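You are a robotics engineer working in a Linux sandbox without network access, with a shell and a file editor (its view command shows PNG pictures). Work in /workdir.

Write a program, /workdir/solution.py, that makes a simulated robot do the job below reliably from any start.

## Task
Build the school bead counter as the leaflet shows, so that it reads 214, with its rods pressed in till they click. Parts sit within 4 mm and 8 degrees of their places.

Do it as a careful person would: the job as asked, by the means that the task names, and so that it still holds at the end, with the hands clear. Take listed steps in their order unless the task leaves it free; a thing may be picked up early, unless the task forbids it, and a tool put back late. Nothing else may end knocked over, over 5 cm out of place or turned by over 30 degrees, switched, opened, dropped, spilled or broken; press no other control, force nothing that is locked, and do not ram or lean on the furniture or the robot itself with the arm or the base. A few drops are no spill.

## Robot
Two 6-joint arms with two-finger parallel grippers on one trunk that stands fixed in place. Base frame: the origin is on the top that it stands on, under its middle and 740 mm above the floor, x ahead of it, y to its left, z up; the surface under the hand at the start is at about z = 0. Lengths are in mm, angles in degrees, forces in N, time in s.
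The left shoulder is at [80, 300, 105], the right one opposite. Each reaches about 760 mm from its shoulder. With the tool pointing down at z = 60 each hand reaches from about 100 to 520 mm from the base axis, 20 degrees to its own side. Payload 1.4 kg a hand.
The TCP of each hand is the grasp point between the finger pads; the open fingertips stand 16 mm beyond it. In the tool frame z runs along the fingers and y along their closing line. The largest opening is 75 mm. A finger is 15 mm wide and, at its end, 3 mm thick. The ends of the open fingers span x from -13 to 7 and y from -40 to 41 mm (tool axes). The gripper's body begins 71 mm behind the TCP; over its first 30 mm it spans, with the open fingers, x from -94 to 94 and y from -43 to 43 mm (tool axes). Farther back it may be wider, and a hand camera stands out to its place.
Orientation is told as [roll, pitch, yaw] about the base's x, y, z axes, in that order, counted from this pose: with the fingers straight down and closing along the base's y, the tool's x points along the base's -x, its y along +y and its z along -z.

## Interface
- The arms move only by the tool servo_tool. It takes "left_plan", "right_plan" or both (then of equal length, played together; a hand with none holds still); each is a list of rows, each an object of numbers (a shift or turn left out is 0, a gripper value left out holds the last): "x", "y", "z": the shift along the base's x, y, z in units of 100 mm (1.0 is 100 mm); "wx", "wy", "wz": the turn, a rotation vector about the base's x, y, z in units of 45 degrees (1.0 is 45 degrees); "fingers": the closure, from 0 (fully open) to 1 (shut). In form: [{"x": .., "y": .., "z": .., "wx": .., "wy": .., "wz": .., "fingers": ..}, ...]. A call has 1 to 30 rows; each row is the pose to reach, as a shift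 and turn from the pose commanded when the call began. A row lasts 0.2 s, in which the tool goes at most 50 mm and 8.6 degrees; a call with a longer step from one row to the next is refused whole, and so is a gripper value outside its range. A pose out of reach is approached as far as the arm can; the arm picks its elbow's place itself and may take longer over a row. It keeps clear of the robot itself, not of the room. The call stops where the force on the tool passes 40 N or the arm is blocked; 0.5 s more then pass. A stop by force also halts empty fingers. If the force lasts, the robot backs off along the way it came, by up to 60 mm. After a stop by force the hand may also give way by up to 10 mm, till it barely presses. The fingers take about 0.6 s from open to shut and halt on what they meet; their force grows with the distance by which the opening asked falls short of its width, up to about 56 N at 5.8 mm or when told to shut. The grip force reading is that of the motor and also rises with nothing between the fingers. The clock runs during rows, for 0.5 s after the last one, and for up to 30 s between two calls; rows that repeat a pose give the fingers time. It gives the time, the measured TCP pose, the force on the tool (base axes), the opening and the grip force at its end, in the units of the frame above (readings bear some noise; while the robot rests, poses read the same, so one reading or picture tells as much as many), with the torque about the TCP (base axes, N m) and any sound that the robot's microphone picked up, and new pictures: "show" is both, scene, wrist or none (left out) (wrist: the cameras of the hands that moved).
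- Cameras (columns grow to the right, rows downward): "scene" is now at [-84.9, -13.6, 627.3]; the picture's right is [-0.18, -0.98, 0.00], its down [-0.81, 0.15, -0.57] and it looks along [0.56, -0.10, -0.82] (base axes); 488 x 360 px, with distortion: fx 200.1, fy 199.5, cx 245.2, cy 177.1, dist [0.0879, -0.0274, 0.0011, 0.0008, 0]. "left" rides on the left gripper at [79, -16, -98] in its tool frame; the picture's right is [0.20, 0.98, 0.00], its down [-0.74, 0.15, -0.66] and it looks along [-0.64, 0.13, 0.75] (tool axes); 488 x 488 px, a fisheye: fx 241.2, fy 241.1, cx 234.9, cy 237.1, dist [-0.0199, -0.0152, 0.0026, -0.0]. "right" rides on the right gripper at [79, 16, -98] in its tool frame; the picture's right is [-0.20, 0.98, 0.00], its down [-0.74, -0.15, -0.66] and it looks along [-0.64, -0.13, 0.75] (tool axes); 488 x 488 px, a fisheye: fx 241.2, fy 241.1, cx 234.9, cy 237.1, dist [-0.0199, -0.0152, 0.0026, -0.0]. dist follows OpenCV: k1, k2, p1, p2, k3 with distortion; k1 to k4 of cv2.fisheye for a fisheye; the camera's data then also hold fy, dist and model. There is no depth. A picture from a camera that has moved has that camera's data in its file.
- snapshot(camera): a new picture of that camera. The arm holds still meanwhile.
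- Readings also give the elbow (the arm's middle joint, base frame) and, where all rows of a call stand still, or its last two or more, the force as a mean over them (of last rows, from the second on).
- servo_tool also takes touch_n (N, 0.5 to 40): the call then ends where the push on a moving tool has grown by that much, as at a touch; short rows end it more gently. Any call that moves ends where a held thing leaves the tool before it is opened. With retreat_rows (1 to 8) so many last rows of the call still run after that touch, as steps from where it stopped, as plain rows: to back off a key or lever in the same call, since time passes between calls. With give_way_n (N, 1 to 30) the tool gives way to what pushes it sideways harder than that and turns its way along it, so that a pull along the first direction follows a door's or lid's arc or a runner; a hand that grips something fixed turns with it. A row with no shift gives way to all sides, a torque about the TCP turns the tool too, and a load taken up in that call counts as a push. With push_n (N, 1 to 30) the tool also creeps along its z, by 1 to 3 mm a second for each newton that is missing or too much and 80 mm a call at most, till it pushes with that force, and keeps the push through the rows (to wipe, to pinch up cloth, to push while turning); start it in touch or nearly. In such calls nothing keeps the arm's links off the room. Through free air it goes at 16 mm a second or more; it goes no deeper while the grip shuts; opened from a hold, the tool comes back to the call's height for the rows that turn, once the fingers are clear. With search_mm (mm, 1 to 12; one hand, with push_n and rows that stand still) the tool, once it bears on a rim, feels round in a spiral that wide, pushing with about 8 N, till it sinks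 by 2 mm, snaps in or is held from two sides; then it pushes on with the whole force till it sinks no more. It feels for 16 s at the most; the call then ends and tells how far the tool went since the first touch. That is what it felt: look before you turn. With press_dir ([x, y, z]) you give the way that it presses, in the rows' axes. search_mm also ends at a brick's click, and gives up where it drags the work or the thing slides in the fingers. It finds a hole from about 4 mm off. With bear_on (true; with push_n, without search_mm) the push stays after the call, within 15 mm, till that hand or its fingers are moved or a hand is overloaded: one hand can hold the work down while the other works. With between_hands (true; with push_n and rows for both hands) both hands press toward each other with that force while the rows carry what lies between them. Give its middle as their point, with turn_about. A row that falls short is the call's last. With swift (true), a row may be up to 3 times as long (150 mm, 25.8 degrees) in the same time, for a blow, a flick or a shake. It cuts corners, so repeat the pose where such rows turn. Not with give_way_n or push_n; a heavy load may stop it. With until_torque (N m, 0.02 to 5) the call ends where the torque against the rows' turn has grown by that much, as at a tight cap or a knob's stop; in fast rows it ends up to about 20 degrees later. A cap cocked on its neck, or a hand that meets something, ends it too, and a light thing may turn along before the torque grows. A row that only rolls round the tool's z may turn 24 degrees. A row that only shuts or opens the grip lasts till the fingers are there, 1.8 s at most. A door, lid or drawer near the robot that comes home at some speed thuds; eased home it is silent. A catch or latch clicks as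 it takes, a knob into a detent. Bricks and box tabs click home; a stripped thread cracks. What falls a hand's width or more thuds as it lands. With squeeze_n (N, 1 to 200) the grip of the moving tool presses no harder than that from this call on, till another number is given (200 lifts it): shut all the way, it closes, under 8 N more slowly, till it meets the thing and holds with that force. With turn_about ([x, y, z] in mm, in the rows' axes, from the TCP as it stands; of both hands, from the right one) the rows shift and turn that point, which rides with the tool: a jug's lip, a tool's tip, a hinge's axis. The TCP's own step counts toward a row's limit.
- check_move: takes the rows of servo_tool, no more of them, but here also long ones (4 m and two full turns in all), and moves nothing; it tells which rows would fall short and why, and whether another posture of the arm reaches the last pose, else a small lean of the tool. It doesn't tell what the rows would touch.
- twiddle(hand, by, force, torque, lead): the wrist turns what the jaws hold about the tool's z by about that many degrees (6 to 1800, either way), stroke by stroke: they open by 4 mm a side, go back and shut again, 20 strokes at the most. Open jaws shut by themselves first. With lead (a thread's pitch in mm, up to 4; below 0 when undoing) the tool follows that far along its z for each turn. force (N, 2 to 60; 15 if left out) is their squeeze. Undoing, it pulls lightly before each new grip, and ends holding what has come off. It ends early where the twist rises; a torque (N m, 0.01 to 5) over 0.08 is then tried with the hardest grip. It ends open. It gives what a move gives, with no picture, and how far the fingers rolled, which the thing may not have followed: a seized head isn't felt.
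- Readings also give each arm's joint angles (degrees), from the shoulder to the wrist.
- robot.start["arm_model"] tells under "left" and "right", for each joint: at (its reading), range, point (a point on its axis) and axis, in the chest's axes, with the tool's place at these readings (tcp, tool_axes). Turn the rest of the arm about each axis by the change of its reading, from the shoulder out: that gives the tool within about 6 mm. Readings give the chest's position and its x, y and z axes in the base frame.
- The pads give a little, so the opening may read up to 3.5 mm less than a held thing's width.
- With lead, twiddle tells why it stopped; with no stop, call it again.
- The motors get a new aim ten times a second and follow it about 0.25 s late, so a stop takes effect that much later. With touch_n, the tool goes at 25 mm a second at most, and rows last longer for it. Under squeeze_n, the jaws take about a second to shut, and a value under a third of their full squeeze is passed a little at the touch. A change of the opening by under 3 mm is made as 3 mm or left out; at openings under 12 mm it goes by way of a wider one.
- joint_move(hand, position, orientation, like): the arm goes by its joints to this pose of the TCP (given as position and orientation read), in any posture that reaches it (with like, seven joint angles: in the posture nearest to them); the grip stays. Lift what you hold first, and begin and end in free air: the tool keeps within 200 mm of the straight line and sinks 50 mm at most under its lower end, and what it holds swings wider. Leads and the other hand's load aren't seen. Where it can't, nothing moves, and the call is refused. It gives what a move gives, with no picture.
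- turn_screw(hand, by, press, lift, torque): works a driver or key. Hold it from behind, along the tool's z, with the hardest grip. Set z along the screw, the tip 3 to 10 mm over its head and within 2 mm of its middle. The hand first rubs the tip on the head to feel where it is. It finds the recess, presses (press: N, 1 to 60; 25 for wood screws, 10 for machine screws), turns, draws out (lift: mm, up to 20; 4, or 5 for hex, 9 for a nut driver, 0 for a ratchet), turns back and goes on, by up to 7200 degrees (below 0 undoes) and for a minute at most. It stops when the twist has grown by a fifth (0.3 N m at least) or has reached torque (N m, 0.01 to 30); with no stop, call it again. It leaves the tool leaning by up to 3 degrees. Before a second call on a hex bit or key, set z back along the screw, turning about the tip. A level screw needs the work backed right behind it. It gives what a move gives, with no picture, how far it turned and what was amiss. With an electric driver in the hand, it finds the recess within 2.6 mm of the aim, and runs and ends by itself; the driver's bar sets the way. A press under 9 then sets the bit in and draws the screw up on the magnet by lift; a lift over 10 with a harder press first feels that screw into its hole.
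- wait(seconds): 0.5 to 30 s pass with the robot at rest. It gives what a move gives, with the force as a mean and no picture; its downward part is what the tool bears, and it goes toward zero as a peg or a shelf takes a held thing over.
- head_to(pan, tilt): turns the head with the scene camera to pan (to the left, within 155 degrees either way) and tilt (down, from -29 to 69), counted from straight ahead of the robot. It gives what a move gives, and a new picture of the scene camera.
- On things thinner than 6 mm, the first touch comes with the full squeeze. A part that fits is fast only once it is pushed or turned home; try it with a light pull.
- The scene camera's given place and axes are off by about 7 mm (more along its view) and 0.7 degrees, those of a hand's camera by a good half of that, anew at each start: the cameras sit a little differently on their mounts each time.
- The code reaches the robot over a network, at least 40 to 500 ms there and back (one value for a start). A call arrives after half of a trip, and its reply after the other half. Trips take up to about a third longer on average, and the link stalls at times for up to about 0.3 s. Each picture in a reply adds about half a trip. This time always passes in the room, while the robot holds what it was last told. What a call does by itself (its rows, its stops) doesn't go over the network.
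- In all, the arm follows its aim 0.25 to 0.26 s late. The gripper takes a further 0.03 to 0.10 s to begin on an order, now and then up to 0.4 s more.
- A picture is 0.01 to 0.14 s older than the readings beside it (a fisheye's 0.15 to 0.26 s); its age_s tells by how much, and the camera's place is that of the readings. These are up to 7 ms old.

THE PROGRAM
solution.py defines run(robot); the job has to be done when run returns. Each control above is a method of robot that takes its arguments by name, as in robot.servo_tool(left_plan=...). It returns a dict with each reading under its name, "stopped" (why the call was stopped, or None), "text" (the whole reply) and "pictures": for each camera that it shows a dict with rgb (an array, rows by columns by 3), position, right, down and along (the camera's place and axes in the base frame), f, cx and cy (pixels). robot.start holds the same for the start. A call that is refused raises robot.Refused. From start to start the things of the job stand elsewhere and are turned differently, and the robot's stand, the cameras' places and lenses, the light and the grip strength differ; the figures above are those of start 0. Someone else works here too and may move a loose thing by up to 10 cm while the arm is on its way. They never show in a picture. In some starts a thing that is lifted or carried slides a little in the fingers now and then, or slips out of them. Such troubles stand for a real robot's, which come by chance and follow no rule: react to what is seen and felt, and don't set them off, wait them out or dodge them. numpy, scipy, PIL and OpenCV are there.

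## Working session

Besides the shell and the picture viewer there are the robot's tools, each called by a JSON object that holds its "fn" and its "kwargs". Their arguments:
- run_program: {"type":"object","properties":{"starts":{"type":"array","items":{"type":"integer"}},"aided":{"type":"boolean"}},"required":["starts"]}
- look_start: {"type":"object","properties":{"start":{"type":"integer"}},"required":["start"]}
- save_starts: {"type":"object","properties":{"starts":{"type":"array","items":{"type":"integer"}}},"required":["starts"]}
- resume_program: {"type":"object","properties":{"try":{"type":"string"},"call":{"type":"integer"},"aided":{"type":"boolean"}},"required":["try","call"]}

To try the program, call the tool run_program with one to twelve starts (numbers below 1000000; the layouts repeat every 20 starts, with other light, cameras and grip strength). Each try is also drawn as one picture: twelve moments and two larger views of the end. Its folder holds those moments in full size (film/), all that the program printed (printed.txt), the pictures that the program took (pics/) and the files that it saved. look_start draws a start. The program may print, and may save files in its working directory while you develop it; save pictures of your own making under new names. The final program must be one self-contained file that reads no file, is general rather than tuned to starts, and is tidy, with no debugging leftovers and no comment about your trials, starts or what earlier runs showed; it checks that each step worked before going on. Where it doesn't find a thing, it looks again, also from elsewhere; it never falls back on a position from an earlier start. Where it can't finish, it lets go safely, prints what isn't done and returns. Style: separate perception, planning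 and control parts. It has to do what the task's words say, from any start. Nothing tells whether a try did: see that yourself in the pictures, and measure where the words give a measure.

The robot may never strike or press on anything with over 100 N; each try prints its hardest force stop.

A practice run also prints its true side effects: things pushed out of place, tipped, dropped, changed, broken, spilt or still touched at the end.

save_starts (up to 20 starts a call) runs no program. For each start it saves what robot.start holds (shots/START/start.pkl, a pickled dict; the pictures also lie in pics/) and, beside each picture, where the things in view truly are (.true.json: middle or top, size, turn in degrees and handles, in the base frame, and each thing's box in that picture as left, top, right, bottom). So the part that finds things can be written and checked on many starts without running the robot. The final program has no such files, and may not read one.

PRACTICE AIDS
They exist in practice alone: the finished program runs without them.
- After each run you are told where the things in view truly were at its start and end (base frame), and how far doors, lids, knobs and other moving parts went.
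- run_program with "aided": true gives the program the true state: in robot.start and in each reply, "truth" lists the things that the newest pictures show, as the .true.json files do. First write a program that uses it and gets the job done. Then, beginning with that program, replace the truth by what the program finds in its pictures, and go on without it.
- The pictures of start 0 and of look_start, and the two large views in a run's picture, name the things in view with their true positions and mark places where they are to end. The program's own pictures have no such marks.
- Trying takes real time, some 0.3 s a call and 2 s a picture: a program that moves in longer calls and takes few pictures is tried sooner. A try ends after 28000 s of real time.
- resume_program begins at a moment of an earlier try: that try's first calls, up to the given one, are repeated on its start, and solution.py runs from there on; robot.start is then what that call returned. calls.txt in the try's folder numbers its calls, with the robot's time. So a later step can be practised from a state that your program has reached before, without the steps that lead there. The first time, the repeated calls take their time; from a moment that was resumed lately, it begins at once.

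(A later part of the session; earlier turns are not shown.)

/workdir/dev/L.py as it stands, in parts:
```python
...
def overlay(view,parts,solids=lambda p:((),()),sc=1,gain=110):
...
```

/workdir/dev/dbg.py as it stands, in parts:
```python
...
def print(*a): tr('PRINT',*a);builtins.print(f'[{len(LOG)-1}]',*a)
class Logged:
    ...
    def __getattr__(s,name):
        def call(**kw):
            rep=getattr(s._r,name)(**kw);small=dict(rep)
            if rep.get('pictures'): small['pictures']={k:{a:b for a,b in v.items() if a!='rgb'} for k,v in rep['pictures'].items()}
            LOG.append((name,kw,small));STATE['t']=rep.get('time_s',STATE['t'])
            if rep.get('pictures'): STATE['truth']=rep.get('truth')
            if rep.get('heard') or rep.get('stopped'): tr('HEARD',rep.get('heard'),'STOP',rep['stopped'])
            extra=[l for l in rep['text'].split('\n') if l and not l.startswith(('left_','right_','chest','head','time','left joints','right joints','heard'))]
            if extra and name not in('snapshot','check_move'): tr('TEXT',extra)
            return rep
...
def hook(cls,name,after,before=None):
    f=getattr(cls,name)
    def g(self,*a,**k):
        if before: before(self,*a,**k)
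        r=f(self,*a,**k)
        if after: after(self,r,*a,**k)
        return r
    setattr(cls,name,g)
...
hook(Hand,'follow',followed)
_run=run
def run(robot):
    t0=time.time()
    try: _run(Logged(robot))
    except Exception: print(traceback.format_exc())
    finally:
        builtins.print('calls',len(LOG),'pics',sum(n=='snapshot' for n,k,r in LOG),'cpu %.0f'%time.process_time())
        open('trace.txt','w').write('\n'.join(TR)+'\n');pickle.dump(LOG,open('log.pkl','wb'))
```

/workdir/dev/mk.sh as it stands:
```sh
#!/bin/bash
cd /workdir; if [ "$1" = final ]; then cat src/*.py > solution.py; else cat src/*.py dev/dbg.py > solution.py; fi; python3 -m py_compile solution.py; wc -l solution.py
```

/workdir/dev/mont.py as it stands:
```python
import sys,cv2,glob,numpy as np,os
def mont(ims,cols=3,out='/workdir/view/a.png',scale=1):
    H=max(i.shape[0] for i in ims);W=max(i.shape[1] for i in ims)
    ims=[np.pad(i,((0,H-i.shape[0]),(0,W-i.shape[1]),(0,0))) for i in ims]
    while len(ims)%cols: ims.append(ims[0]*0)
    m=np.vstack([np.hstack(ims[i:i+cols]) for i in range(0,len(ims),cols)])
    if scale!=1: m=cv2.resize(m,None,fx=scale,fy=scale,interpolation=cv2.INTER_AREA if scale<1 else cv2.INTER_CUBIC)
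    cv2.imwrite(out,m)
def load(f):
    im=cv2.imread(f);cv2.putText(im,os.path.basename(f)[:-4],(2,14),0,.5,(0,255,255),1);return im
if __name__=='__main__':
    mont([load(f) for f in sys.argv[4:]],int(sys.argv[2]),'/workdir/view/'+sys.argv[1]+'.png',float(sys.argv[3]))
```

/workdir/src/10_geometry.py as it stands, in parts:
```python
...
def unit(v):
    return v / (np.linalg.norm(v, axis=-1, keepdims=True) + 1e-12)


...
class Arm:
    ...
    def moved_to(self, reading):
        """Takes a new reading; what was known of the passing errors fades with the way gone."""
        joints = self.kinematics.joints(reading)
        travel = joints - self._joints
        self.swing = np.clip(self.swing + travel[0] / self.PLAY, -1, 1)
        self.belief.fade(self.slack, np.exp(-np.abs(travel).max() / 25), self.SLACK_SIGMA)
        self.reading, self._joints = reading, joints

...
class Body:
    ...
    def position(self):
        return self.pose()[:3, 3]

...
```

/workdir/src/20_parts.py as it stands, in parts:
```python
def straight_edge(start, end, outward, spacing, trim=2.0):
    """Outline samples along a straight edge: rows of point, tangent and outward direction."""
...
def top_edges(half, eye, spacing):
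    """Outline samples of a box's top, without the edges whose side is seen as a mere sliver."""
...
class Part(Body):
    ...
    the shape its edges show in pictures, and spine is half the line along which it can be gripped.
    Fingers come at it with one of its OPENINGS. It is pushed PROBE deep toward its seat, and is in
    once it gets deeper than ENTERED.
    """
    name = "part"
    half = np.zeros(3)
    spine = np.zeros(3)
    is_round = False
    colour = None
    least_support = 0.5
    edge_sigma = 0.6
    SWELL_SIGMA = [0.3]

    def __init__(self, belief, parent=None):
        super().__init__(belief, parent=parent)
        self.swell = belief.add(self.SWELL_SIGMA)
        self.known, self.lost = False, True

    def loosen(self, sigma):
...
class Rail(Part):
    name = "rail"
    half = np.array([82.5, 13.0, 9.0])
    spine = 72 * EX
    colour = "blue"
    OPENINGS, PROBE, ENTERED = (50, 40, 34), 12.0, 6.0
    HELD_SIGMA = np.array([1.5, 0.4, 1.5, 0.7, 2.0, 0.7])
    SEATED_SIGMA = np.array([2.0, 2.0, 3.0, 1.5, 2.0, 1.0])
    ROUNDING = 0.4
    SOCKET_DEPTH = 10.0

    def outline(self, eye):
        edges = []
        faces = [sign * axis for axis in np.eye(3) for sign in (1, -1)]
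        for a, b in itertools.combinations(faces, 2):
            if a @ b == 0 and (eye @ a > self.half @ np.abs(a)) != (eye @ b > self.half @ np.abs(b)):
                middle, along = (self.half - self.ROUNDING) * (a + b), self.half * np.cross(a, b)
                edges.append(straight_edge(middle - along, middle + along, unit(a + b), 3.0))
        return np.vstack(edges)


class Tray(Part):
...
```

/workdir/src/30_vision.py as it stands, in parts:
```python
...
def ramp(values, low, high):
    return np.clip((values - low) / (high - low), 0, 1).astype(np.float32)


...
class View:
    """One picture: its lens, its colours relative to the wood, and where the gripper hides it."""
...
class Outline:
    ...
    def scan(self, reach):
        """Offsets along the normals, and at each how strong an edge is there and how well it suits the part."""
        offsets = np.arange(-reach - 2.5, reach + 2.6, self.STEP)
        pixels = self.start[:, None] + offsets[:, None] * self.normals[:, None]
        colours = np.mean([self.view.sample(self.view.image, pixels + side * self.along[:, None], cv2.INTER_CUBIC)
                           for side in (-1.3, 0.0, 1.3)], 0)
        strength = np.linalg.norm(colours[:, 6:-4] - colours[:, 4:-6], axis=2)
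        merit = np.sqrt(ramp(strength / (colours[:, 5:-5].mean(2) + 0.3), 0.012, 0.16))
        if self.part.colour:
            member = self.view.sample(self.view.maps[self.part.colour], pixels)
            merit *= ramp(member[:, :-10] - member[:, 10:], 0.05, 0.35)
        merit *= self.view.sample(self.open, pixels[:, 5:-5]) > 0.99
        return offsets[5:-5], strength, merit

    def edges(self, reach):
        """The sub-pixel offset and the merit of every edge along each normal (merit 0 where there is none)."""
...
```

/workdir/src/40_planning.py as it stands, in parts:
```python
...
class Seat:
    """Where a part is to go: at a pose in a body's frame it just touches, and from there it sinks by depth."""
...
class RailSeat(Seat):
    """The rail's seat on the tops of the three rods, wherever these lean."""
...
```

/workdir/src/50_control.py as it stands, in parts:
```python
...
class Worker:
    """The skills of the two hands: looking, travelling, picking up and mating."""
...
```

```bash
cd /workdir; sed -n '1,22p' runs/011_start3/trace.txt | cut -c1-200; echo ...; awk '/threading a red/{c++} c==1||c==2' runs/011_start3/trace.txt | cut -c1-200 | head -40;  grep -c MISSED runs/011_start3/trace.txt; grep -n "MISSED\|TEXT\|lag\|unsett" runs/011_start3/trace.txt | cut -c1-120 | head -30
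```

```text
[0 0s] == finding the parts
[0 0s] overview [('B', [246.0, -47.0]), ('bt', [223.0, 201.0]), ('R', [126.0, 221.0]), ('R', [195.0, 153.0]), ('Y', [194.0, 201.0]), ('G', [192.0, 262.0]), ('G', [252.0, 177.0]), ('G', [252.0, 130.0])
[3 12s] lookout l [158. 237. 218.] L34 d1 m7 at [202.  210.6   9.4]
[4 12s] calibrate True
[4 12s] look f*99 f*93 B99 bt95 R!42 R!42 R99 Y99 G99 G99 G99 G77 sense -3.0
[6 22s] lookout r [215. -87. 212.] L20 d0 m12 at [242.4 -43.4  15. ]
[7 22s] calibrate True
[7 22s] look B99 bt99 R99 R94 Y91 G98 G94 sense -3.0
[7 22s] == reading the labels
[7 22s] == pressing in a rod
[8 22s] overview [('B', [247.0, -44.0]), ('bt', [221.0, 200.0]), ('rt', [237.0, -279.0]), ('RL', [210.0, -260.0]), ('R', [125.0, 219.0]), ('R', [194.0, 151.0]), ('Y', [193.0, 199.0]), ('G', [190.0, 26
[9 31s] lookout r [ 187. -280.  221.] L35 d-2 m6 at [ 237.4 -279.     6.5]
[10 31s] look B99 rt81 H!17/r!21/r!29/r!38 H88/r79/r75/r88 H88/r79/r75/r88 RL94 | rt [ 238.  -277.9    6.5] e[14.   4.1 -8.5] sense -3.0
[11 31s] chosen Grip r [ 272. -221.  125.] L12 d-1 m19 75.4 rejected 0
[11 31s] PICK rod r [ 272. -221.  125.] L12 d-1 m19 o 34
[14 37s] look B99 rt91/H97/r75/r80/r90 RL89 G99 | rt [ 235.6 -278.1    6.5] e[11.6  3.9 -8.5] sense -5.0
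[16 39s] look B99 rt93/H95/r78/r84/r94 RL88 G95 G99 | rt [ 235.2 -277.5    6.5] e[11.2  4.5 -8.5] sense -7.0
[18 43s] grasped 8.7 [ 7.4 -0.  44.3] [-12.5   0.  -55.9]
[19 43s] chosen Stance r [182. -44. 150.] L13 d-7 m15 26.1 rejected 0
[22 48s] look r*99 B99 bt99 rt99/H99 RL94 R99 R96 Y96 G99 G99 G99 | B [245.6 -43.4  15. ] e[11.6  3.6  0. ] | r [182.6 -42.1 159.3] e[13.6  4.9 -0.7] held [-0.5 -0.  -0.   0.2 -0.1 -0. ] sense -7.0
[24 50s] look r*99 B99 bt99 rt99/H99 RL90 R99 R94 Y96 G99 G98 G99 | B [246.5 -43.4  15. ] e[12.5  3.6  0. ] | r [184.5 -40.1 123.4] e[13.5  4.9 -0.6] held [-0.3  0.   0.2  0.2 -0.  -0. ] sense -7.0
[27 53s] look r*91 B99 bt99 rt99/H99 RL85 R99 R98 Y95 G99 G99 G98 | B [246.3 -43.2  15. ] e[12.3  3.8  0. ] | r [187.  -41.2 108.9] e[13.   4.8 -1.1] held [-0.3  0.1  0.3  0.2 -0.1 -0. ] sense -7.0
...
[91 142s] == threading a red bead
[92 142s] chosen Grip r [194. 153.  23.] L25 d-28 m43 80.0 rejected 0
[92 142s] PICK red bead r [194. 153.  23.] L25 d-28 m43 o 50
[95 150s] look B96 bt99 R90 R!0 R!0 Y84 G99 G99 G99 G97 R94 | R [198.7 127.5  10.5] e[13.7  5.5 -0.5] sense -7.0
[95 150s] PRINT threading a red bead: the red bead lies otherwise than planned
[98 155s] chosen Grip r [198. 123.  23.] L20 d3 m42 79.2 rejected 0
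[98 155s] PICK red bead r [198. 123.  23.] L20 d3 m42 o 50
[101 161s] look bt99 R92 R92 Y99 G99 G99 | R [197.9 127.7  10.5] e[12.9  5.7 -0.5] sense -7.0
[104 165s] look bt99 R85 R85 Y96 G99 G99 G99 | R [197.6 127.8  10.5] e[12.6  5.8 -0.5] sense -7.0
[111 173s] grasped 32.3 [ 0.2  0.  12.4] [-20.   -0.  -53.7]
[112 173s] chosen Stance r [303. -47. 178.] L20 d-4 m16 26.2 rejected 0
[115 179s] look R*84 R*81 B93/r92/r82/r81 bt99 R92 Y85 G99 G98 G94 | B [245.6 -41.9  15. ] e[11.6  5.1  0. ] | R [304.4 -43.7 194.9] e[13.4  5.3 -1.1] held [-0.7  0.1 -0.4  0.   0.  -0. ] sense -7.0
[117 182s] look R*80 R*72 B95/r93/r89/r80 bt99 R99 Y85 G99 G96 G94 | B [245.6 -41.8  15. ] e[11.6  5.2  0. ] | R [305.9 -44.3 185.1] e[12.9  5.7 -0.9] held [-0.7  0.1 -0.5 -0.   0.   0. ] sense -7.0
[119 184s] look R*80 R*80 B95/r92/r83/r86 bt99 R99 Y85 G99 G98 G96 | B [245.6 -41.7  15. ] e[11.6  5.3  0. ] | R [306.5 -44.7 171.4] e[13.5  5.3 -0.6] held [-0.7  0.1 -0.5 -0.1 -0.2  0. ] sense -7.0
[121 188s] push 0 rest [1.  0.6 0.5] F [-0.4  0.5 -0.4] w 32.3
[121 188s] entered [  1.    0.7 -14.5]
[122 190s] push 0 rest [0.8 1.  4.9] F [0.1 0.1 0.4] w 32.3
[126 194s] look B93/r90/r84/r70/R99 bt99 R99 Y83 G99 G99 G96 | R [306.  -44.   36.6] e[12.   5.  -0.4] seat [ 0.4  0.4  0.1 -0.   0.   0. ] sense -7.0
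17
80:[148 219s] lag 12.6 2.1 [ 3.   0.7 12.3] F [-0.5 -0.3  0.3]
81:[149 220s] lag 9.5 1.2 [-0.4 -2.5 -9.1] F [0.2 1.2 1. ]
95:[177 262s] lag 9.7 0.8 [0.9 0.8 9.6] F [0.  1.1 1.1]
119:[229 334s] unsettled [ 0.6 -0.5 -0.3] 0.4 F [0.6 1.1 0.6]
127:[237 349s] lag 10.6 0.6 [ 0.7 -1.6 10.4] F [-0.2 -0.3  0.3]
129:[240 354s] lag 15.0 2.1 [ -3.4  -6.1 -13.3] F [0.5 1.  0.5]
131:[252 366s] unsettled [ 0.2 -0.2 -2.6] 0.2 F [1.5 4.4 0.1]
180:[359 539s] MISSED [1.  3.3 0. ]
185:[368 549s] MISSED [0.2 1.  0.1]
189:[381 563s] unsettled [-0.1 -0.5 -0.6] 0.4 F [0.  0.3 0.6]
191:[382 565s] MISSED [ 3.   2.2 -0. ]
196:[394 578s] MISSED [0.3 1.7 0.1]
205:[411 598s] MISSED [ 1.6  1.6 -0.1]
210:[421 611s] MISSED [1.2 2.9 0.2]
215:[431 623s] MISSED [2.4 1.3 0.3]
220:[440 636s] MISSED [0.8 4.  0.5]
224:[452 650s] unsettled [-0.8 -0.4 -1.7] 0.3 F [-0.4 -0.5  0.4]
226:[453 652s] MISSED [ 3.6  4.2 -0.1]
230:[465 666s] unsettled [-0.6 -0.8 -0.8] 0.5 F [ 0.3 -0.1  0.5]
232:[466 668s] MISSED [ 4.1  0.4 -0.8]
237:[475 680s] MISSED [ 8.2  2.8 -0.5]
241:[488 696s] unsettled [ 0.3 -1.1  0.9] 0.5 F [0.7 2.3 0.5]
243:[489 698s] MISSED [ 1.   2.5 -1.1]
251:[501 712s] MISSED [ 3.9  4.4 -0.4]
256:[509 722s] MISSED [ 2.8  3.8 -1. ]
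261:[517 732s] MISSED [ 6.4  2.9 -0.7]
267:[530 746s] MISSED [ 0.7  0.6 -1.4]
271:[543 759s] unsettled [ 0.5 -0.4 -1.1] 0.3 F [ 0.3 -0.5 -0.7]
273:[544 761s] MISSED [1.2 5.4 1.5]
```

```bash
cd /workdir; awk '/== setting the rail/{c++} c' runs/011_start3/trace.txt | sed -E 's/look .*(RL\*[!0-9]+).*\| B/look \1 | B/' | cut -c1-210 | head -60
```

```text
[338 497s] == setting the rail on
[341 506s] chosen Grip r [ 211. -240.   25.] L28 d51 m25 73.5 rejected 0
[341 506s] PICK rail r [ 211. -240.   25.] L28 d51 m25 o 50
[344 513s] look B98/r91/r76/R97/R99/Y96/G99 rt81/H99 RL94 | RL [ 205.4 -256.7   13. ] e[11.4  6.3  0. ] sense -7.0
[346 516s] look B91/r95/r53/R69/R99/Y99 rt85/H99 RL95 | RL [ 205.4 -256.6   13. ] e[11.4  6.4  0. ] sense -7.0
[348 520s] grasped 25.5 [22.9  0.   1.3] [-26.8  -0.  -50.6]
[349 520s] chosen Stance r [265. -42. 181.] L28 d-53 m12 22.1 rejected 0
[353 531s] look RL*96 | B [245.5 -41.1  15. ] e[11.5  5.9  0. ] | RL [246.2 -42.1 195.4] e[16.2  4.9  0.4] held [-2.5 -0.1  0.3  0.5  0.3  0.6] sense -7.0
[355 533s] look RL*96 | B [245.5 -41.2  15. ] e[11.5  5.8  0. ] | RL [247.1 -42.  186.8] e[15.1  5.   0.8] held [-2.5 -0.1  0.2  0.5  0.3  0.6] sense -7.0
[357 535s] look RL*94 | B [245.6 -41.   15. ] e[11.6  6.   0. ] | RL [245.  -41.5 173.8] e[15.   5.5  0.8] held [-2.6 -0.   0.2  0.6  0.2  0.5] sense -7.0
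[359 539s] push 0 rest [ 0.7  2.7 12.4] F [-0.7  1.6  5. ] w 25.5
[359 539s] MISSED [1.  3.3 0. ]
[360 541s] push 0 rest [0.8 1.1 0.4] F [ 0.2  0.  -0.7] w 25.5
[362 542s] look RL*96 | B [245.6 -41.1  15. ] e[11.6  5.9  0. ] | RL [245.2 -41.9 187.8] e[16.2  5.1  0.8] held [-3.2 -0.3 -0.2  0.6  1.8  0.2] sense -7.0
[364 544s] look RL*94 | B [245.8 -41.2  15. ] e[11.8  5.8  0. ] | RL [246.2 -40.7 173.4] e[16.2  5.3  0.4] held [-3.3 -0.3 -0.1  0.7  1.8  0.2] sense -7.0
[368 549s] push 0 rest [-0.2  0.4 12.4] F [ 0.8 -0.1  6.4] w 25.1
[368 549s] MISSED [0.2 1.  0.1]
[369 551s] push 0 rest [-0.8 -1.   0.6] F [ 0.1 -0.3 -1. ] w 25.1
[371 552s] look RL*92 | B [245.8 -41.   15. ] e[11.8  6.   0. ] | RL [246.4 -41.2 187.7] e[16.4  4.8  0.7] held [-4.1 -0.5 -0.4  0.7  3.5 -0. ] sense -7.0
[374 555s] look RL*95 | B [246.  -41.1  15. ] e[12.   5.9  0. ] | RL [245.5 -40.8 175. ] e[16.5  5.2  1. ] held [-4.  -0.5 -0.5  0.7  3.5 -0. ] sense -7.0
[381 563s] unsettled [-0.1 -0.5 -0.6] 0.4 F [0.  0.3 0.6]
[382 565s] push 0 rest [ 0.6  1.5 12.3] F [-0.1  0.5  6. ] w 25.1
[382 565s] MISSED [ 3.   2.2 -0. ]
[383 567s] push 0 rest [-0.6 -0.8 -0.5] F [ 0.2 -0.3 -0.9] w 25.1
[385 568s] look RL*94 | B [246.1 -41.1  15. ] e[12.1  5.9  0. ] | RL [246.6 -41.2 189. ] e[17.6  4.8  0. ] held [-4.9 -0.6 -0.6  0.8  5.1 -0.1] sense -7.0
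[387 570s] look RL*94 | B [246.2 -41.3  15. ] e[12.2  5.7  0. ] | RL [247.2 -41.3 173.9] e[18.2  4.7 -0.1] held [-4.9 -0.6 -0.5  0.8  5.1 -0.1] sense -7.0
[394 578s] push 0 rest [ 2.   1.1 12.4] F [-0.1  1.2  6.4] w 25.1
[394 578s] MISSED [0.3 1.7 0.1]
[395 580s] push 0 rest [1.3 0.4 0.3] F [ 0.1  0.  -0.6] w 25.1
[397 581s] look RL*93 | B [246.2 -41.1  15. ] e[12.2  5.9  0. ] | RL [246.5 -41.3 187.8] e[19.5  4.7  0.8] held [-6.  -0.8 -0.4  0.8  6.4 -0.2] sense -7.0
[397 581s] PRINT setting the rail on: the rail or its seat has shifted
[400 584s] chosen Stance r [260. -41. 179.] L34 d-55 m16 16.1 rejected 0
[402 586s] look RL*93 | B [246.3 -41.   15. ] e[12.3  6.   0. ] | RL [247.5 -42.  194.8] e[19.5  4.  -0.2] held [-6.  -0.8 -0.1  0.8  6.4 -0.2] sense -7.0
[404 588s] look RL*93 | B [246.2 -40.9  15. ] e[12.2  6.1  0. ] | RL [245.3 -39.3 188.6] e[19.3  4.7  0.6] held [-6.  -0.9 -0.   0.7  6.4 -0.1] sense -7.0
[406 591s] look RL*92 | B [246.4 -41.   15. ] e[12.4  6.   0. ] | RL [245.7 -38.6 173.3] e[19.7  4.4  0.3] held [-6.1 -0.9  0.1  0.7  6.4 -0.1] sense -7.0
[411 598s] push 0 rest [ 1.3  1.1 12.1] F [-0.9  0.7  5.3] w 25.1
[411 598s] MISSED [ 1.6  1.6 -0.1]
[412 600s] push 0 rest [ 0.1 -1.2  2. ] F [-0.8 -1.  -0.9] w 25.1
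[414 601s] look RL*!30 | B [246.5 -41.   15. ] e[12.5  6.   0. ] | RL [247.3 -41.5 188. ] e[20.3  3.5 -0. ] held [-6.9 -1.  -0.   0.7  7.9 -0.2] sense -7.0
[417 604s] look RL*91 | B [246.6 -41.1  15. ] e[12.6  5.9  0. ] | RL [246.  -39.7 172.8] e[20.   4.3  0.8] held [-7.  -1.   0.1  0.7  7.9 -0.2] sense -7.0
[421 611s] push 0 rest [ 1.   2.2 12.4] F [ 0.2 -0.2  6.6] w 25.1
[421 611s] MISSED [1.2 2.9 0.2]
[422 612s] push 0 rest [-0.1  0.9 -0.1] F [ 0.1  0.1 -0.9] w 25.1
[424 613s] look RL*!30 | B [246.8 -41.1  15. ] e[12.8  5.9  0. ] | RL [246.1 -41.2 189.5] e[21.1  3.8 -0.5] held [-7.  -1.   0.2  0.7  7.9 -0.2] sense -7.0
[426 616s] look RL*!30 | B [246.9 -41.   15. ] e[12.9  6.   0. ] | RL [248.1 -39.4 175.7] e[21.1  3.6 -0.3] held [-7.9 -1.1  0.1  0.7  9.4 -0.2] sense -7.0
[431 623s] push 0 rest [ 0.2  0.7 12.5] F [-0.5 -0.2  5.1] w 25.1
[431 623s] MISSED [2.4 1.3 0.3]
[432 625s] push 0 rest [-0.4  1.2 -0.3] F [-0.6  0.4 -1.4] w 25.1
[434 626s] look RL*!30 | B [247.1 -40.8  15. ] e[13.1  6.2  0. ] | RL [247.2 -42.1 188.3] e[21.2  3.9 -0.7] held [-8.  -1.2  0.3  0.7  9.3 -0.3] sense -7.0
[437 630s] look RL*!30 | B [247.1 -40.7  15. ] e[13.1  6.3  0. ] | RL [246.7 -39.9 174. ] e[21.7  4.1 -0. ] held [-8.  -1.2  0.3  0.7  9.3 -0.3] sense -7.0
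[440 636s] push 0 rest [ 2.6  3.1 12.7] F [-0.5 -0.2  5.5] w 25.1
[440 636s] MISSED [0.8 4.  0.5]
[441 638s] push 0 rest [0.  2.5 0.9] F [ 0.3 -0.3 -0.8] w 25.1
[443 638s] look RL*!30 | B [247.3 -40.8  15. ] e[13.3  6.2  0. ] | RL [247.4 -40.3 186.6] e[22.4  4.7 -1.4] held [-7.6 -1.2  0.9  0.8  9.1 -0.3] sense -7.0
[445 642s] look RL*!30 | B [247.4 -40.6  15. ] e[13.4  6.4  0. ] | RL [247.6 -40.8 175.2] e[21.6  4.2 -0.8] held [-7.6 -1.2  0.9  0.8  9.1 -0.3] sense -7.0
[452 650s] unsettled [-0.8 -0.4 -1.7] 0.3 F [-0.4 -0.5  0.4]
[453 652s] push 0 rest [ 3.1  1.1 12.3] F [-0.7  0.4  6.7] w 25.1
[453 652s] MISSED [ 3.6  4.2 -0.1]
[454 654s] push 0 rest [ 1.4 -2.3 -1.6] F [-1.   0.3 -1.1] w 25.1
[456 655s] look RL*!30 | B [247.4 -40.5  15. ] e[13.4  6.5  0. ] | RL [245.6 -41.1 187.5] e[21.6  4.9 -1.5] held [-7.4 -1.2  1.2  0.8  8.9 -0.3] sense -7.0
```

```bash
cd /workdir; R=runs/011_start3; python3 dev/mont.py a 2 0.8 $R/o346.jpg $R/o357.jpg $R/o385.jpg $R/o426.jpg
```

```text
(no output)
```

View /workdir/view/a.png

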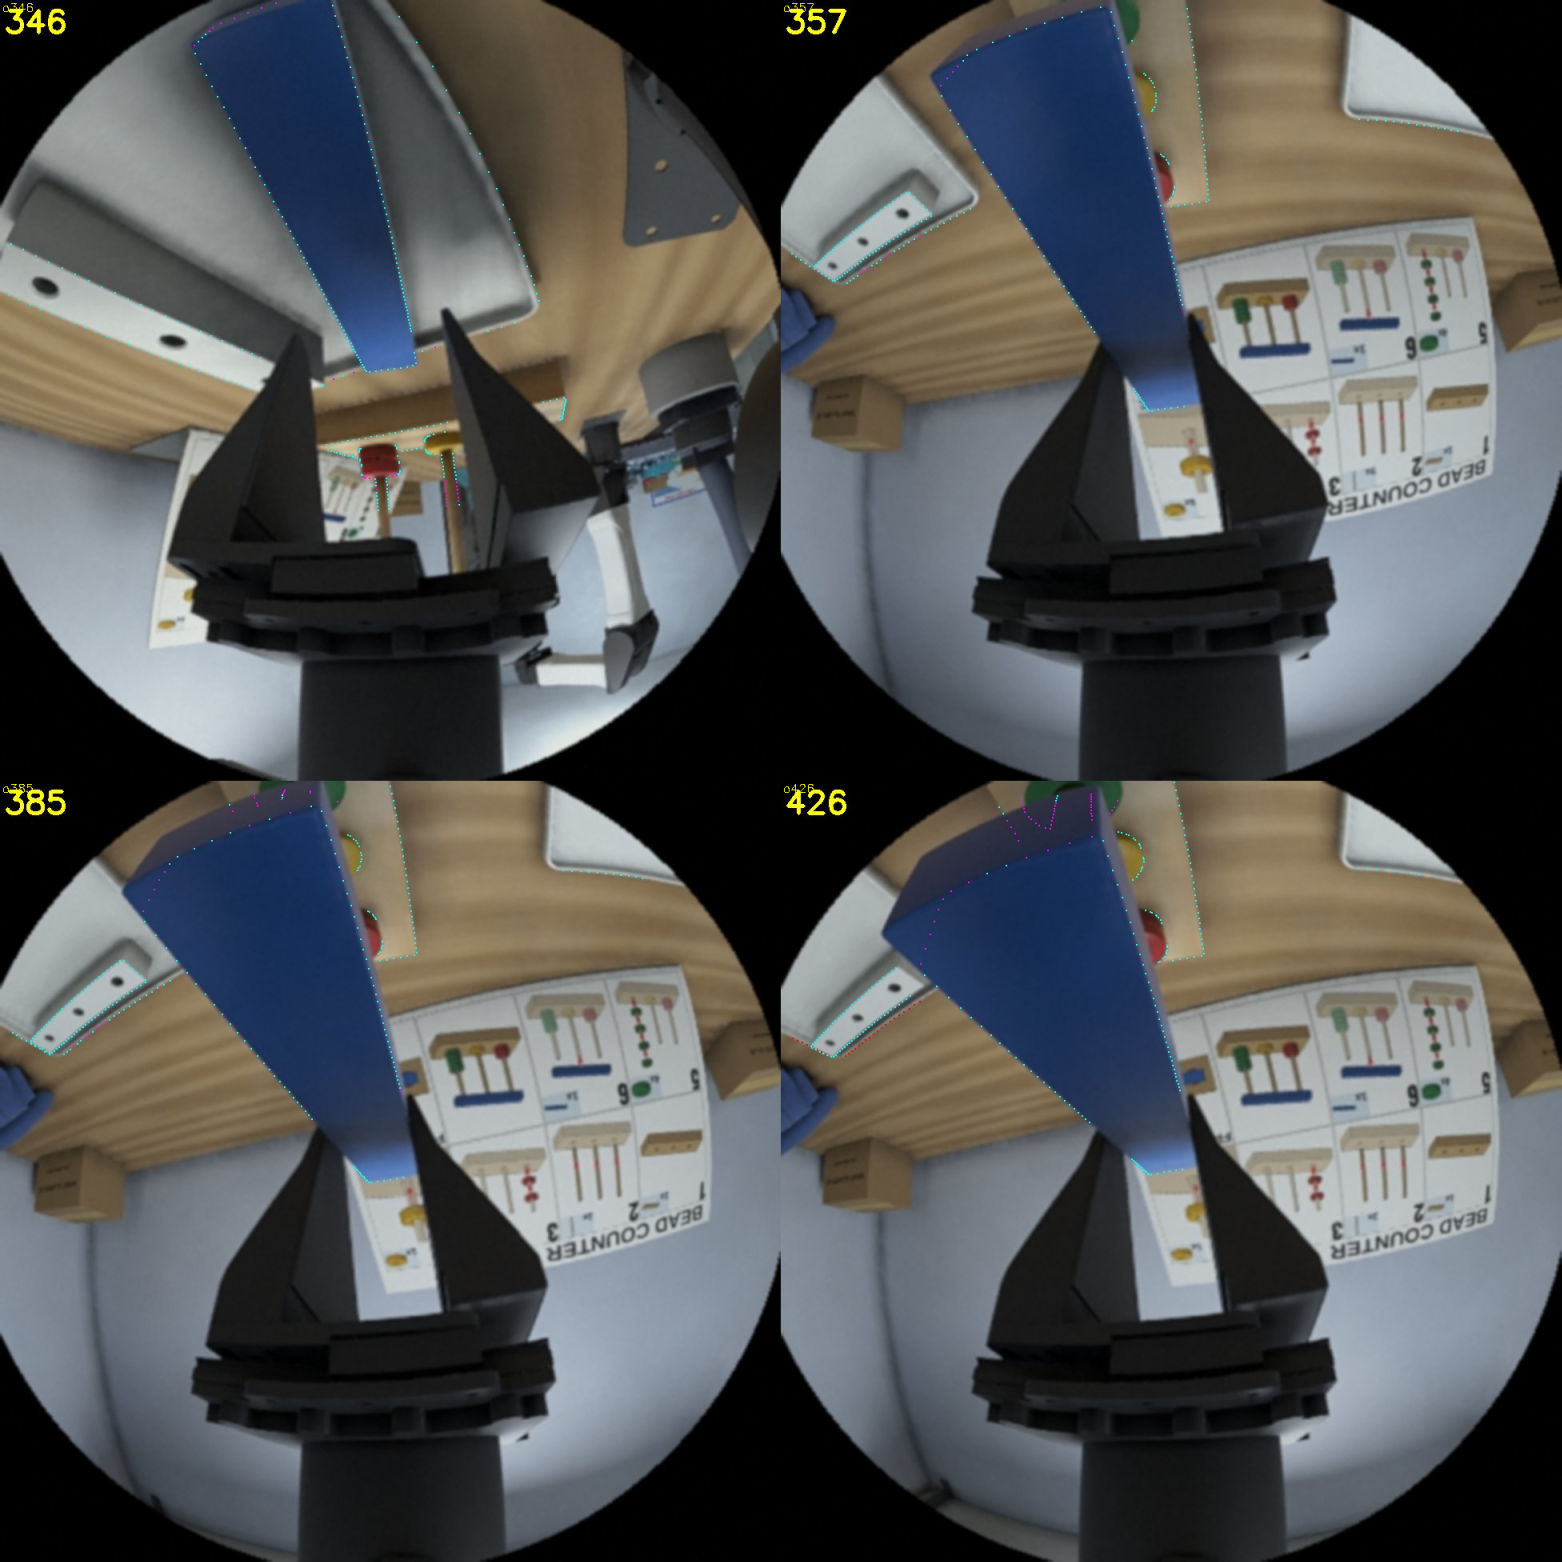

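```bash
cd /workdir; ls runs/011_start3/pics | head -5; python3 - <<'E'
D='/workdir/dev/dbg.py';s=open(D).read()
s=s.replace("_run=run\n",'''EV=[];DEPTH=[0]
def enc(sc,x):
    if isinstance(x,View): return ('view',x.fingers.parent.side if x.fingers else 'scene',STATE['pic'],x.fingers and x.fingers.parent.opening)
    if isinstance(x,Arm): return ('arm',x.side)
    if isinstance(x,Part): return ('part',sc.parts.index(x))
    if isinstance(x,Seat): return ('seat',type(x).__name__,-1 if x.body is sc.table else sc.parts.index(x.body),x.local,x.depth,x.hole)
    if isinstance(x,tuple): return ('tuple',[enc(sc,y) for y in x])
    return ('raw',x)
def record(name):
    f=getattr(Scene,name)
    def g(self,*a,**k):
        if not DEPTH[0]: EV.append((name,len(LOG)-1,[enc(self,x) for x in a],k))
        DEPTH[0]+=1
        try: return f(self,*a,**k)
        finally: DEPTH[0]-=1
    setattr(Scene,name,g)
for _n in 'grasped missed entered released set_down overview first_overview calibrate anchor observe'.split(): record(_n)
hook(Arm,'moved_to',lambda s,r,reading:EV.append(('moved',len(LOG)-1,s.side,reading)))
_run=run
''')
s=s.replace("if rep.get('pictures'): STATE['truth']=rep.get('truth')","if rep.get('pictures'): STATE['truth']=rep.get('truth');STATE['pic']=len(LOG)-1")
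s=s.replace("'n':0,","'n':0,'pic':0,")
s=s.replace("pickle.dump(LOG,open('log.pkl','wb'))","pickle.dump(LOG,open('log.pkl','wb'));pickle.dump(EV,open('events.pkl','wb'))")
open(D,'w').write(s)
E
dev/mk.sh
cat > dev/redo.py <<'EOF'
# exact replay of a run with the same program (fake robot): python3 dev/redo.py 011_start3
import sys,os,pickle,glob,cv2
R='/workdir/runs/'+sys.argv[1];L=pickle.load(open(R+'/log.pkl','rb'))
class Fake:
    class Refused(Exception): pass
    start=L[0][2];i=0
    def __getattr__(s,name):
        def call(**kw):
            Fake.i+=1;n,k,r=L[Fake.i];assert n==name,(Fake.i,n,name);r=dict(r)
            if r.get('pictures'): r['pictures']={c:dict(p,rgb=cv2.imread(f'{R}/pics/{Fake.i:03d}_{c}.png')[...,::-1]) for c,p in r['pictures'].items()}
            return r
        return call
os.makedirs('/tmp/redo',exist_ok=True);os.chdir('/tmp/redo')
exec(open('/workdir/solution.py').read());run(Fake())
EOF
time python3 dev/redo.py 011_start3 2>&1 | tail
```

```text
000_left.json
000_left.png
000_right.json
000_right.png
000_scene.json
2293 solution.py
  File "<string>", line 2066, in survey
  File "<string>", line 1936, in calibrate
  File "<string>", line 1744, in view
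  File "<string>", line 2189, in call
  File "/workdir/dev/redo.py", line 10, in call
    if r.get('pictures'): r['pictures']={c:dict(p,rgb=cv2.imread(f'{R}/pics/{Fake.i:03d}_{c}.png')[...,::-1]) for c,p in r['pictures'].items()}
                                                      ~~~~~~~~~~~~~~~~~~~~~~~~~~~~~~~~~~~~~~~~~~~~^^^^^^^^^^
TypeError: 'NoneType' object is not subscriptable

calls 4 pics 0 cpu 4
real	0m4.104s
user	0m4.369s
sys	0m0.245s
```

```bash
cd /workdir; ls runs/011_start3/pics | grep png | head -12 | tr '\n' ' '; ls runs/011_start3/pics | grep png | wc -l;  head -12 runs/011_start3/calls.txt; ls runs/011_start3/pics | grep png | tail -3
```

```text
000_left.png 000_right.png 000_scene.png 006_left.png 010_right.png 011_scene.png 014_right.png 019_right.png 021_right.png 029_right.png 031_right.png 035_right.png 113
1 5.1 s servo_tool
2 6.9 s servo_tool
3 11.5 s servo_tool
4 11.8 s snapshot
5 18.0 s servo_tool
6 21.9 s servo_tool
7 22.2 s snapshot
8 23.5 s snapshot
9 31.1 s servo_tool
10 31.4 s snapshot
11 32.9 s check_move
12 35.9 s servo_tool
599_right.png
602_right.png
616_right.png
```

```bash
cd /workdir; python3 - <<'E'
s=open('/workdir/dev/redo.py').read()
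s=s.replace("class Fake:","PNG=dict(zip([i for i,l in enumerate(L) if i and l[2].get('pictures')],[f for f in sorted(glob.glob(R+'/pics/*.png'),key=lambda f:int(os.path.basename(f).split('_')[0])) if '/000_' not in f]))\nclass Fake:")
s=s.replace("cv2.imread(f'{R}/pics/{Fake.i:03d}_{c}.png')","cv2.imread(PNG[Fake.i])")
open('/workdir/dev/redo.py','w').write(s)
E
time python3 dev/redo.py 011_start3 2>&1 | tail -5; cmp /tmp/redo/trace.txt runs/011_start3/trace.txt; cp /tmp/redo/events.pkl runs/011_start3/
cat > dev/rp.py <<'EOF'
# replays the scene-level events of a run with the present perception code
from L import *
TN={'base':'bead counter base','rod':'wooden counter rod','rail':'blue top rail','bead tray':'white bead tray','rod tray':'white rod tray'}
def short(p): return p.colour[0].upper() if isinstance(p,Bead) else {'base':'B','rod':'r','rail':'RL','bead tray':'bt','rod tray':'rt','rod holder':'H'}.get(p.name,'f')
FITS=[];_fp=fit_parts
def fit_parts(view,parts,*a):
    S=_fp(view,parts,*a)
    if S: FITS.append('/'.join(f'{short(p)}{"*" if isinstance(p.parent,Arm) else ""}{"" if S[p]>=p.least_support else "!"}{min(99,100*S[p]):.0f}' for p in parts if p in S))
    return S
class Replay:
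    def __init__(s,run):
        s.R=R=glob.glob('/workdir/runs/'+run)[0];s.L=L=pickle.load(open(R+'/log.pkl','rb'));s.E=pickle.load(open(R+'/events.pkl','rb'))
        s.PNG=dict(zip([i for i,l in enumerate(L) if i and l[2].get('pictures')],[f for f in sorted(glob.glob(R+'/pics/*.png'),key=lambda f:int(os.path.basename(f).split('_')[0])) if '/000_' not in f]))
        class F: start=L[0][2]
        s.w=Worker(F);s.sc=s.w.scene;s.H={h.side:h for h in s.w.hands};s.view=None;s.vi=None
    def picture(s,i,c):
        p=s.L[i][2]['pictures'][c];return p if i==0 else dict(p,rgb=cv2.imread(s.PNG[i])[...,::-1])
    def dec(s,x):
        k=x[0]
        if k=='view':
            if s.vi!=x[1:3]:
                h=s.H.get(x[1]);s.vi=x[1:3]
                if h: h.arm.opening=x[3]
                s.view=View(s.picture(x[2],x[1]),h.camera,h.fingers) if h else View(s.picture(x[2],'scene'),s.w.head)
            return s.view
        if k=='arm': return s.H[x[1]].arm
        if k=='part': return s.sc.parts[x[1]]
        if k=='seat': return RailSeat(s.sc.base) if x[1]=='RailSeat' else Seat(s.sc.table if x[2]<0 else s.sc.parts[x[2]],*x[3:])
        if k=='tuple': return tuple(s.dec(y) for y in x[1])
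        return x[1]
    def true_of(s,p):
        T=s.L[s.vi[1]][2].get('truth') or [];T=T.get('things',T) if isinstance(T,dict) else T
        c=[np.array(t['centre'],float) for t in T if t['name']==TN.get(p.name,p.name)]
        return min(c,key=lambda c:np.linalg.norm(c-p.position())) if c else None
    def err(s,p):
        t=s.true_of(p);return None if t is None else p.position()-t
    def __iter__(s):
        for name,i,a,k in s.E:
            if name=='moved': s.H[a].arm.moved_to(k);continue
            args=[s.dec(x) for x in a];FITS.clear();s.before=(name,i,args)
            if getattr(s,'stop',None)==i and name=='observe': return
            r=getattr(s.sc,name)(*args,**k)
            yield name,i,args,r
    def line(s,i,args):
        out=f'[{i}] '+' '.join(FITS)
        for p in list(args[1] if len(args)>1 else [])+[p for p in s.sc.parts if isinstance(p.parent,Arm)]:
            out+=f' | {short(p)} e{s.err(p)}'+(f' {s.sc.belief.mean[p.block]}' if p.parent is not None else '')
        return out
np.set_printoptions(precision=1)
if __name__=='__main__':
    rp=Replay(sys.argv[1]);a,b=map(int,sys.argv[2:4]);ims=[]
    for name,i,args,r in rp:
        if i>b: break
        if i>=a and name=='observe':
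            print(rp.line(i,args))
            if str(i) in sys.argv[4:]: cv2.imwrite(f'/tmp/r{i}.jpg',overlay(rp.view,[p for p in rp.sc.parts if p.known],rp.sc.screens,2))
        elif i>=a: print(f'[{i}]',name)
EOF
python3 - <<'E'
def sub(f,a,b):
    s=open(f).read();assert s.count(a)==1,(f,a,s.count(a));open(f,'w').write(s.replace(a,b))
P='/workdir/src/20_parts.py';V='/workdir/src/30_vision.py'
sub(P,'''                edges.append(straight_edge(middle - along, middle + along, unit(a + b), 3.0))
        return np.vstack(edges)
''','''                edges.append(straight_edge(middle - along, middle + along, unit(a + b), 3.0))
        creases = top_edges(self.half - self.ROUNDING, eye, 3.0)
        return np.vstack(edges + [edge for edge in creases if (eye - edge[0, 0]) @ edge[0, 2] > 0])
''')
sub(P,'''    colour = "blue"
''','''    colour = "blue"
    crease_merit = 0.7
''')
sub(P,'''    colour = None
''','''    colour = None
    crease_merit = 0.0
''')
sub(V,'''            merit *= ramp(member[:, :-10] - member[:, 10:], 0.05, 0.35)
''','''            merit *= np.maximum(ramp(member[:, :-10] - member[:, 10:], 0.05, 0.35), self.part.crease_merit * member[:, :-10])
''')
E
cd dev; python3 rp.py 011_start3 340 430 346 357 385 426 | sed -E 's/ B[0-9][^ ]* .*\| B/ | B/'
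```

```text
    Fake.i+=1;n,k,r=L[Fake.i];assert n==name,(Fake.i,n,name);r=dict(r)
                                     ^^^^^^^
AssertionError: (349, 'check_move', 'servo_tool')

calls 349 pics 68 cpu 99
/tmp/redo/trace.txt runs/011_start3/trace.txt differ: byte 13599, line 145
[344]  | RL e[11.4  6.3  0. ]
[346]  | RL e[11.7  7.6  0. ]
real	1m3.553s
user	1m37.764s
sys	0m1.087s
```

```bash
cd /workdir; python3 - <<'E'
s=open('/workdir/dev/redo.py').read()
s=s.replace("Fake.i+=1;n,k,r=L[Fake.i];assert n==name,(Fake.i,n,name);r=dict(r)","""if name=='snapshot':
                while L[Fake.i+1][0]!=name: Fake.i+=1;LOG.append(L[Fake.i])
            if L[Fake.i+1][0]!=name:
                if name=='servo_tool' and Fake.i==348: Fake.i+=1;LOG.append(L[Fake.i])
                else: raise Exception(('diverged',Fake.i,name))
            Fake.i+=1;n,k,r=L[Fake.i];r=dict(r)""")
open('/workdir/dev/redo.py','w').write(s)
E
diff /tmp/redo/trace.txt runs/011_start3/trace.txt | cut -c1-220 | head -12; sed -n 346,352p runs/011_start3/calls.txt
```

```text
145,146c145,146
< [284 414s] look bt89 G96 G99 | G [196.4 268.4  10.5] e[13.4  7.4 -0.5] sense -7.0
< [289 420s] grasped 33.1 [ 1.   0.  12.7] [-28.8   0.  -49.5]
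---
> [284 414s] look bt89 G94 G99 | G [196.4 268.4  10.5] e[13.4  7.4 -0.5] sense -7.0
> [289 420s] grasped 33.1 [ 1.   0.  12.8] [-28.8   0.  -49.5]
148,151c148,151
< [293 428s] look G*99 B99/r81/r94/r95/R99/R99/Y95/G99/G99 bt99 | B [246.  -41.6  15. ] e[12.   5.4  0. ] | G [181.  -33.1 195.7] e[13.   5.9  0.7] held [-0.5  0.  -0.5 -0.   0.2  0. ] sense -7.0
< [295 430s] look G*96 B99/r93/r93/r93/R99/R99/Y98/G99/G89 bt99 | B [246.1 -41.5  15. ] e[12.1  5.5  0. ] | G [184.3 -40.1 184.1] e[13.3  5.9  0.1] held [-0.4  0.1 -0.6 -0.1  0.2  0. ] sense -7.0
< [298 433s] look G*99 B99/r88/r88/r94/R99/R99/Y99/G99/G89 bt99 | B [245.9 -41.6  15. ] e[11.9  5.4  0. ] | G [185.7 -39.1 171.2] e[12.7  5.9  0.2] held [-0.4  0.1 -0.7 -0.1  0.2  0. ] sense -7.0
< [301 438s] push 0 rest [-0.5  0.   0.2] F [-0.3  0.   0.2] w 33.1
---
346 516.0 s snapshot
347 518.0 s servo_tool
348 519.7 s servo_tool
349 519.9 s check_move
350 522.9 s servo_tool
351 528.2 s servo_tool
352 530.9 s servo_tool
```

```bash
cd /workdir; python3 - <<'E'
s=open('/workdir/dev/redo.py').read()
a=s.index("            if name=='snapshot':");b=s.index("            if r.get('pictures'): r[")
s=s[:a]+"""            if name!='servo_tool':
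                while L[Fake.i+1][0]!=name: Fake.i+=1;LOG.append(L[Fake.i])
            if L[Fake.i+1][0]!=name: LOG.pop();return next(r for n,k,r in L[Fake.i::-1] if n==name)
            Fake.i+=1;n,k,r=L[Fake.i];r=dict(r)
"""+s[b:]
open('/workdir/dev/redo.py','w').write(s)
E
python3 dev/redo.py 011_start3 2>&1 | tail -3;cp /tmp/redo/events.pkl runs/011_start3/;cd dev; python3 rp.py 011_start3 340 430 346 357 385 426 | sed -E 's/ B[0-9][^ ]* .*\| B/ | B/'
```

```text
IndexError: list index out of range

calls 567 pics 110 cpu 119
[344]  | RL e[11.4  6.3  0. ]
[346]  | RL e[11.7  7.6  0. ]
[348] grasped
[353]  | B e[11.5  6.1  0. ] | RL e[16.2  5.   0.4] [-1.4 -0.1 -0.3  0.5  0.3  0.6]
[355]  | B e[11.6  6.   0. ] | RL e[15.1  5.2  0.8] [-1.4 -0.1 -0.4  0.6  0.3  0.6]
[357]  | B e[11.7  6.1  0. ] | RL e[15.   5.6  0.9] [-1.5 -0.  -0.5  0.6  0.2  0.5]
[402]  | B e[11.8  6.1  0. ] | RL e[19.2  4.1 -0. ] [-4.8 -0.9 -0.8  0.1  6.4  0.3]
```

```bash
cd /workdir; python3 - <<'E'
import cv2,numpy as np
a=[cv2.resize(cv2.imread(f'/tmp/r{i}.jpg')[y:y+230,140:520],None,fx=2,fy=2,interpolation=cv2.INTER_CUBIC) for y in (0,380) for i in (346,357)]
cv2.imwrite('view/a.png',np.vstack([np.hstack(a[:2]),np.hstack(a[2:])]))
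E
python3 - <<'E'
import pickle
L=pickle.load(open('/workdir/runs/011_start3/log.pkl','rb'))
for i in (346,353,357,385,426):
    T=L[i][2]['truth'];T=T.get('things',T) if isinstance(T,dict) else T
    print(i,[{k:v for k,v in t.items() if k!='name'} for t in T if 'rail' in t['name']])
E
```

```text
346 [{'centre': [194.0, -263.0, 13.0], 'size': [165.0, 26.0, 18.0], 'yaw': 73.0, 'tilt': 0, 'foot_top_z': [4.0, 22.0]}]
353 [{'centre': [230.0, -47.0, 195.0], 'size': [165.0, 26.0, 18.0], 'yaw': -3.0, 'tilt': 0, 'foot_top_z': [186.0, 204.0]}]
357 [{'centre': [230.0, -47.0, 173.0], 'size': [165.0, 26.0, 18.0], 'yaw': -2.0, 'tilt': 1, 'foot_top_z': [163.0, 183.0]}]
385 [{'centre': [229.0, -46.0, 189.0], 'size': [165.0, 26.0, 18.0], 'yaw': -2.0, 'tilt': 1, 'foot_top_z': [179.0, 199.0]}]
426 [{'centre': [227.0, -43.0, 176.0], 'size': [165.0, 26.0, 18.0], 'yaw': -3.0, 'tilt': 1, 'foot_top_z': [165.0, 187.0]}]
```

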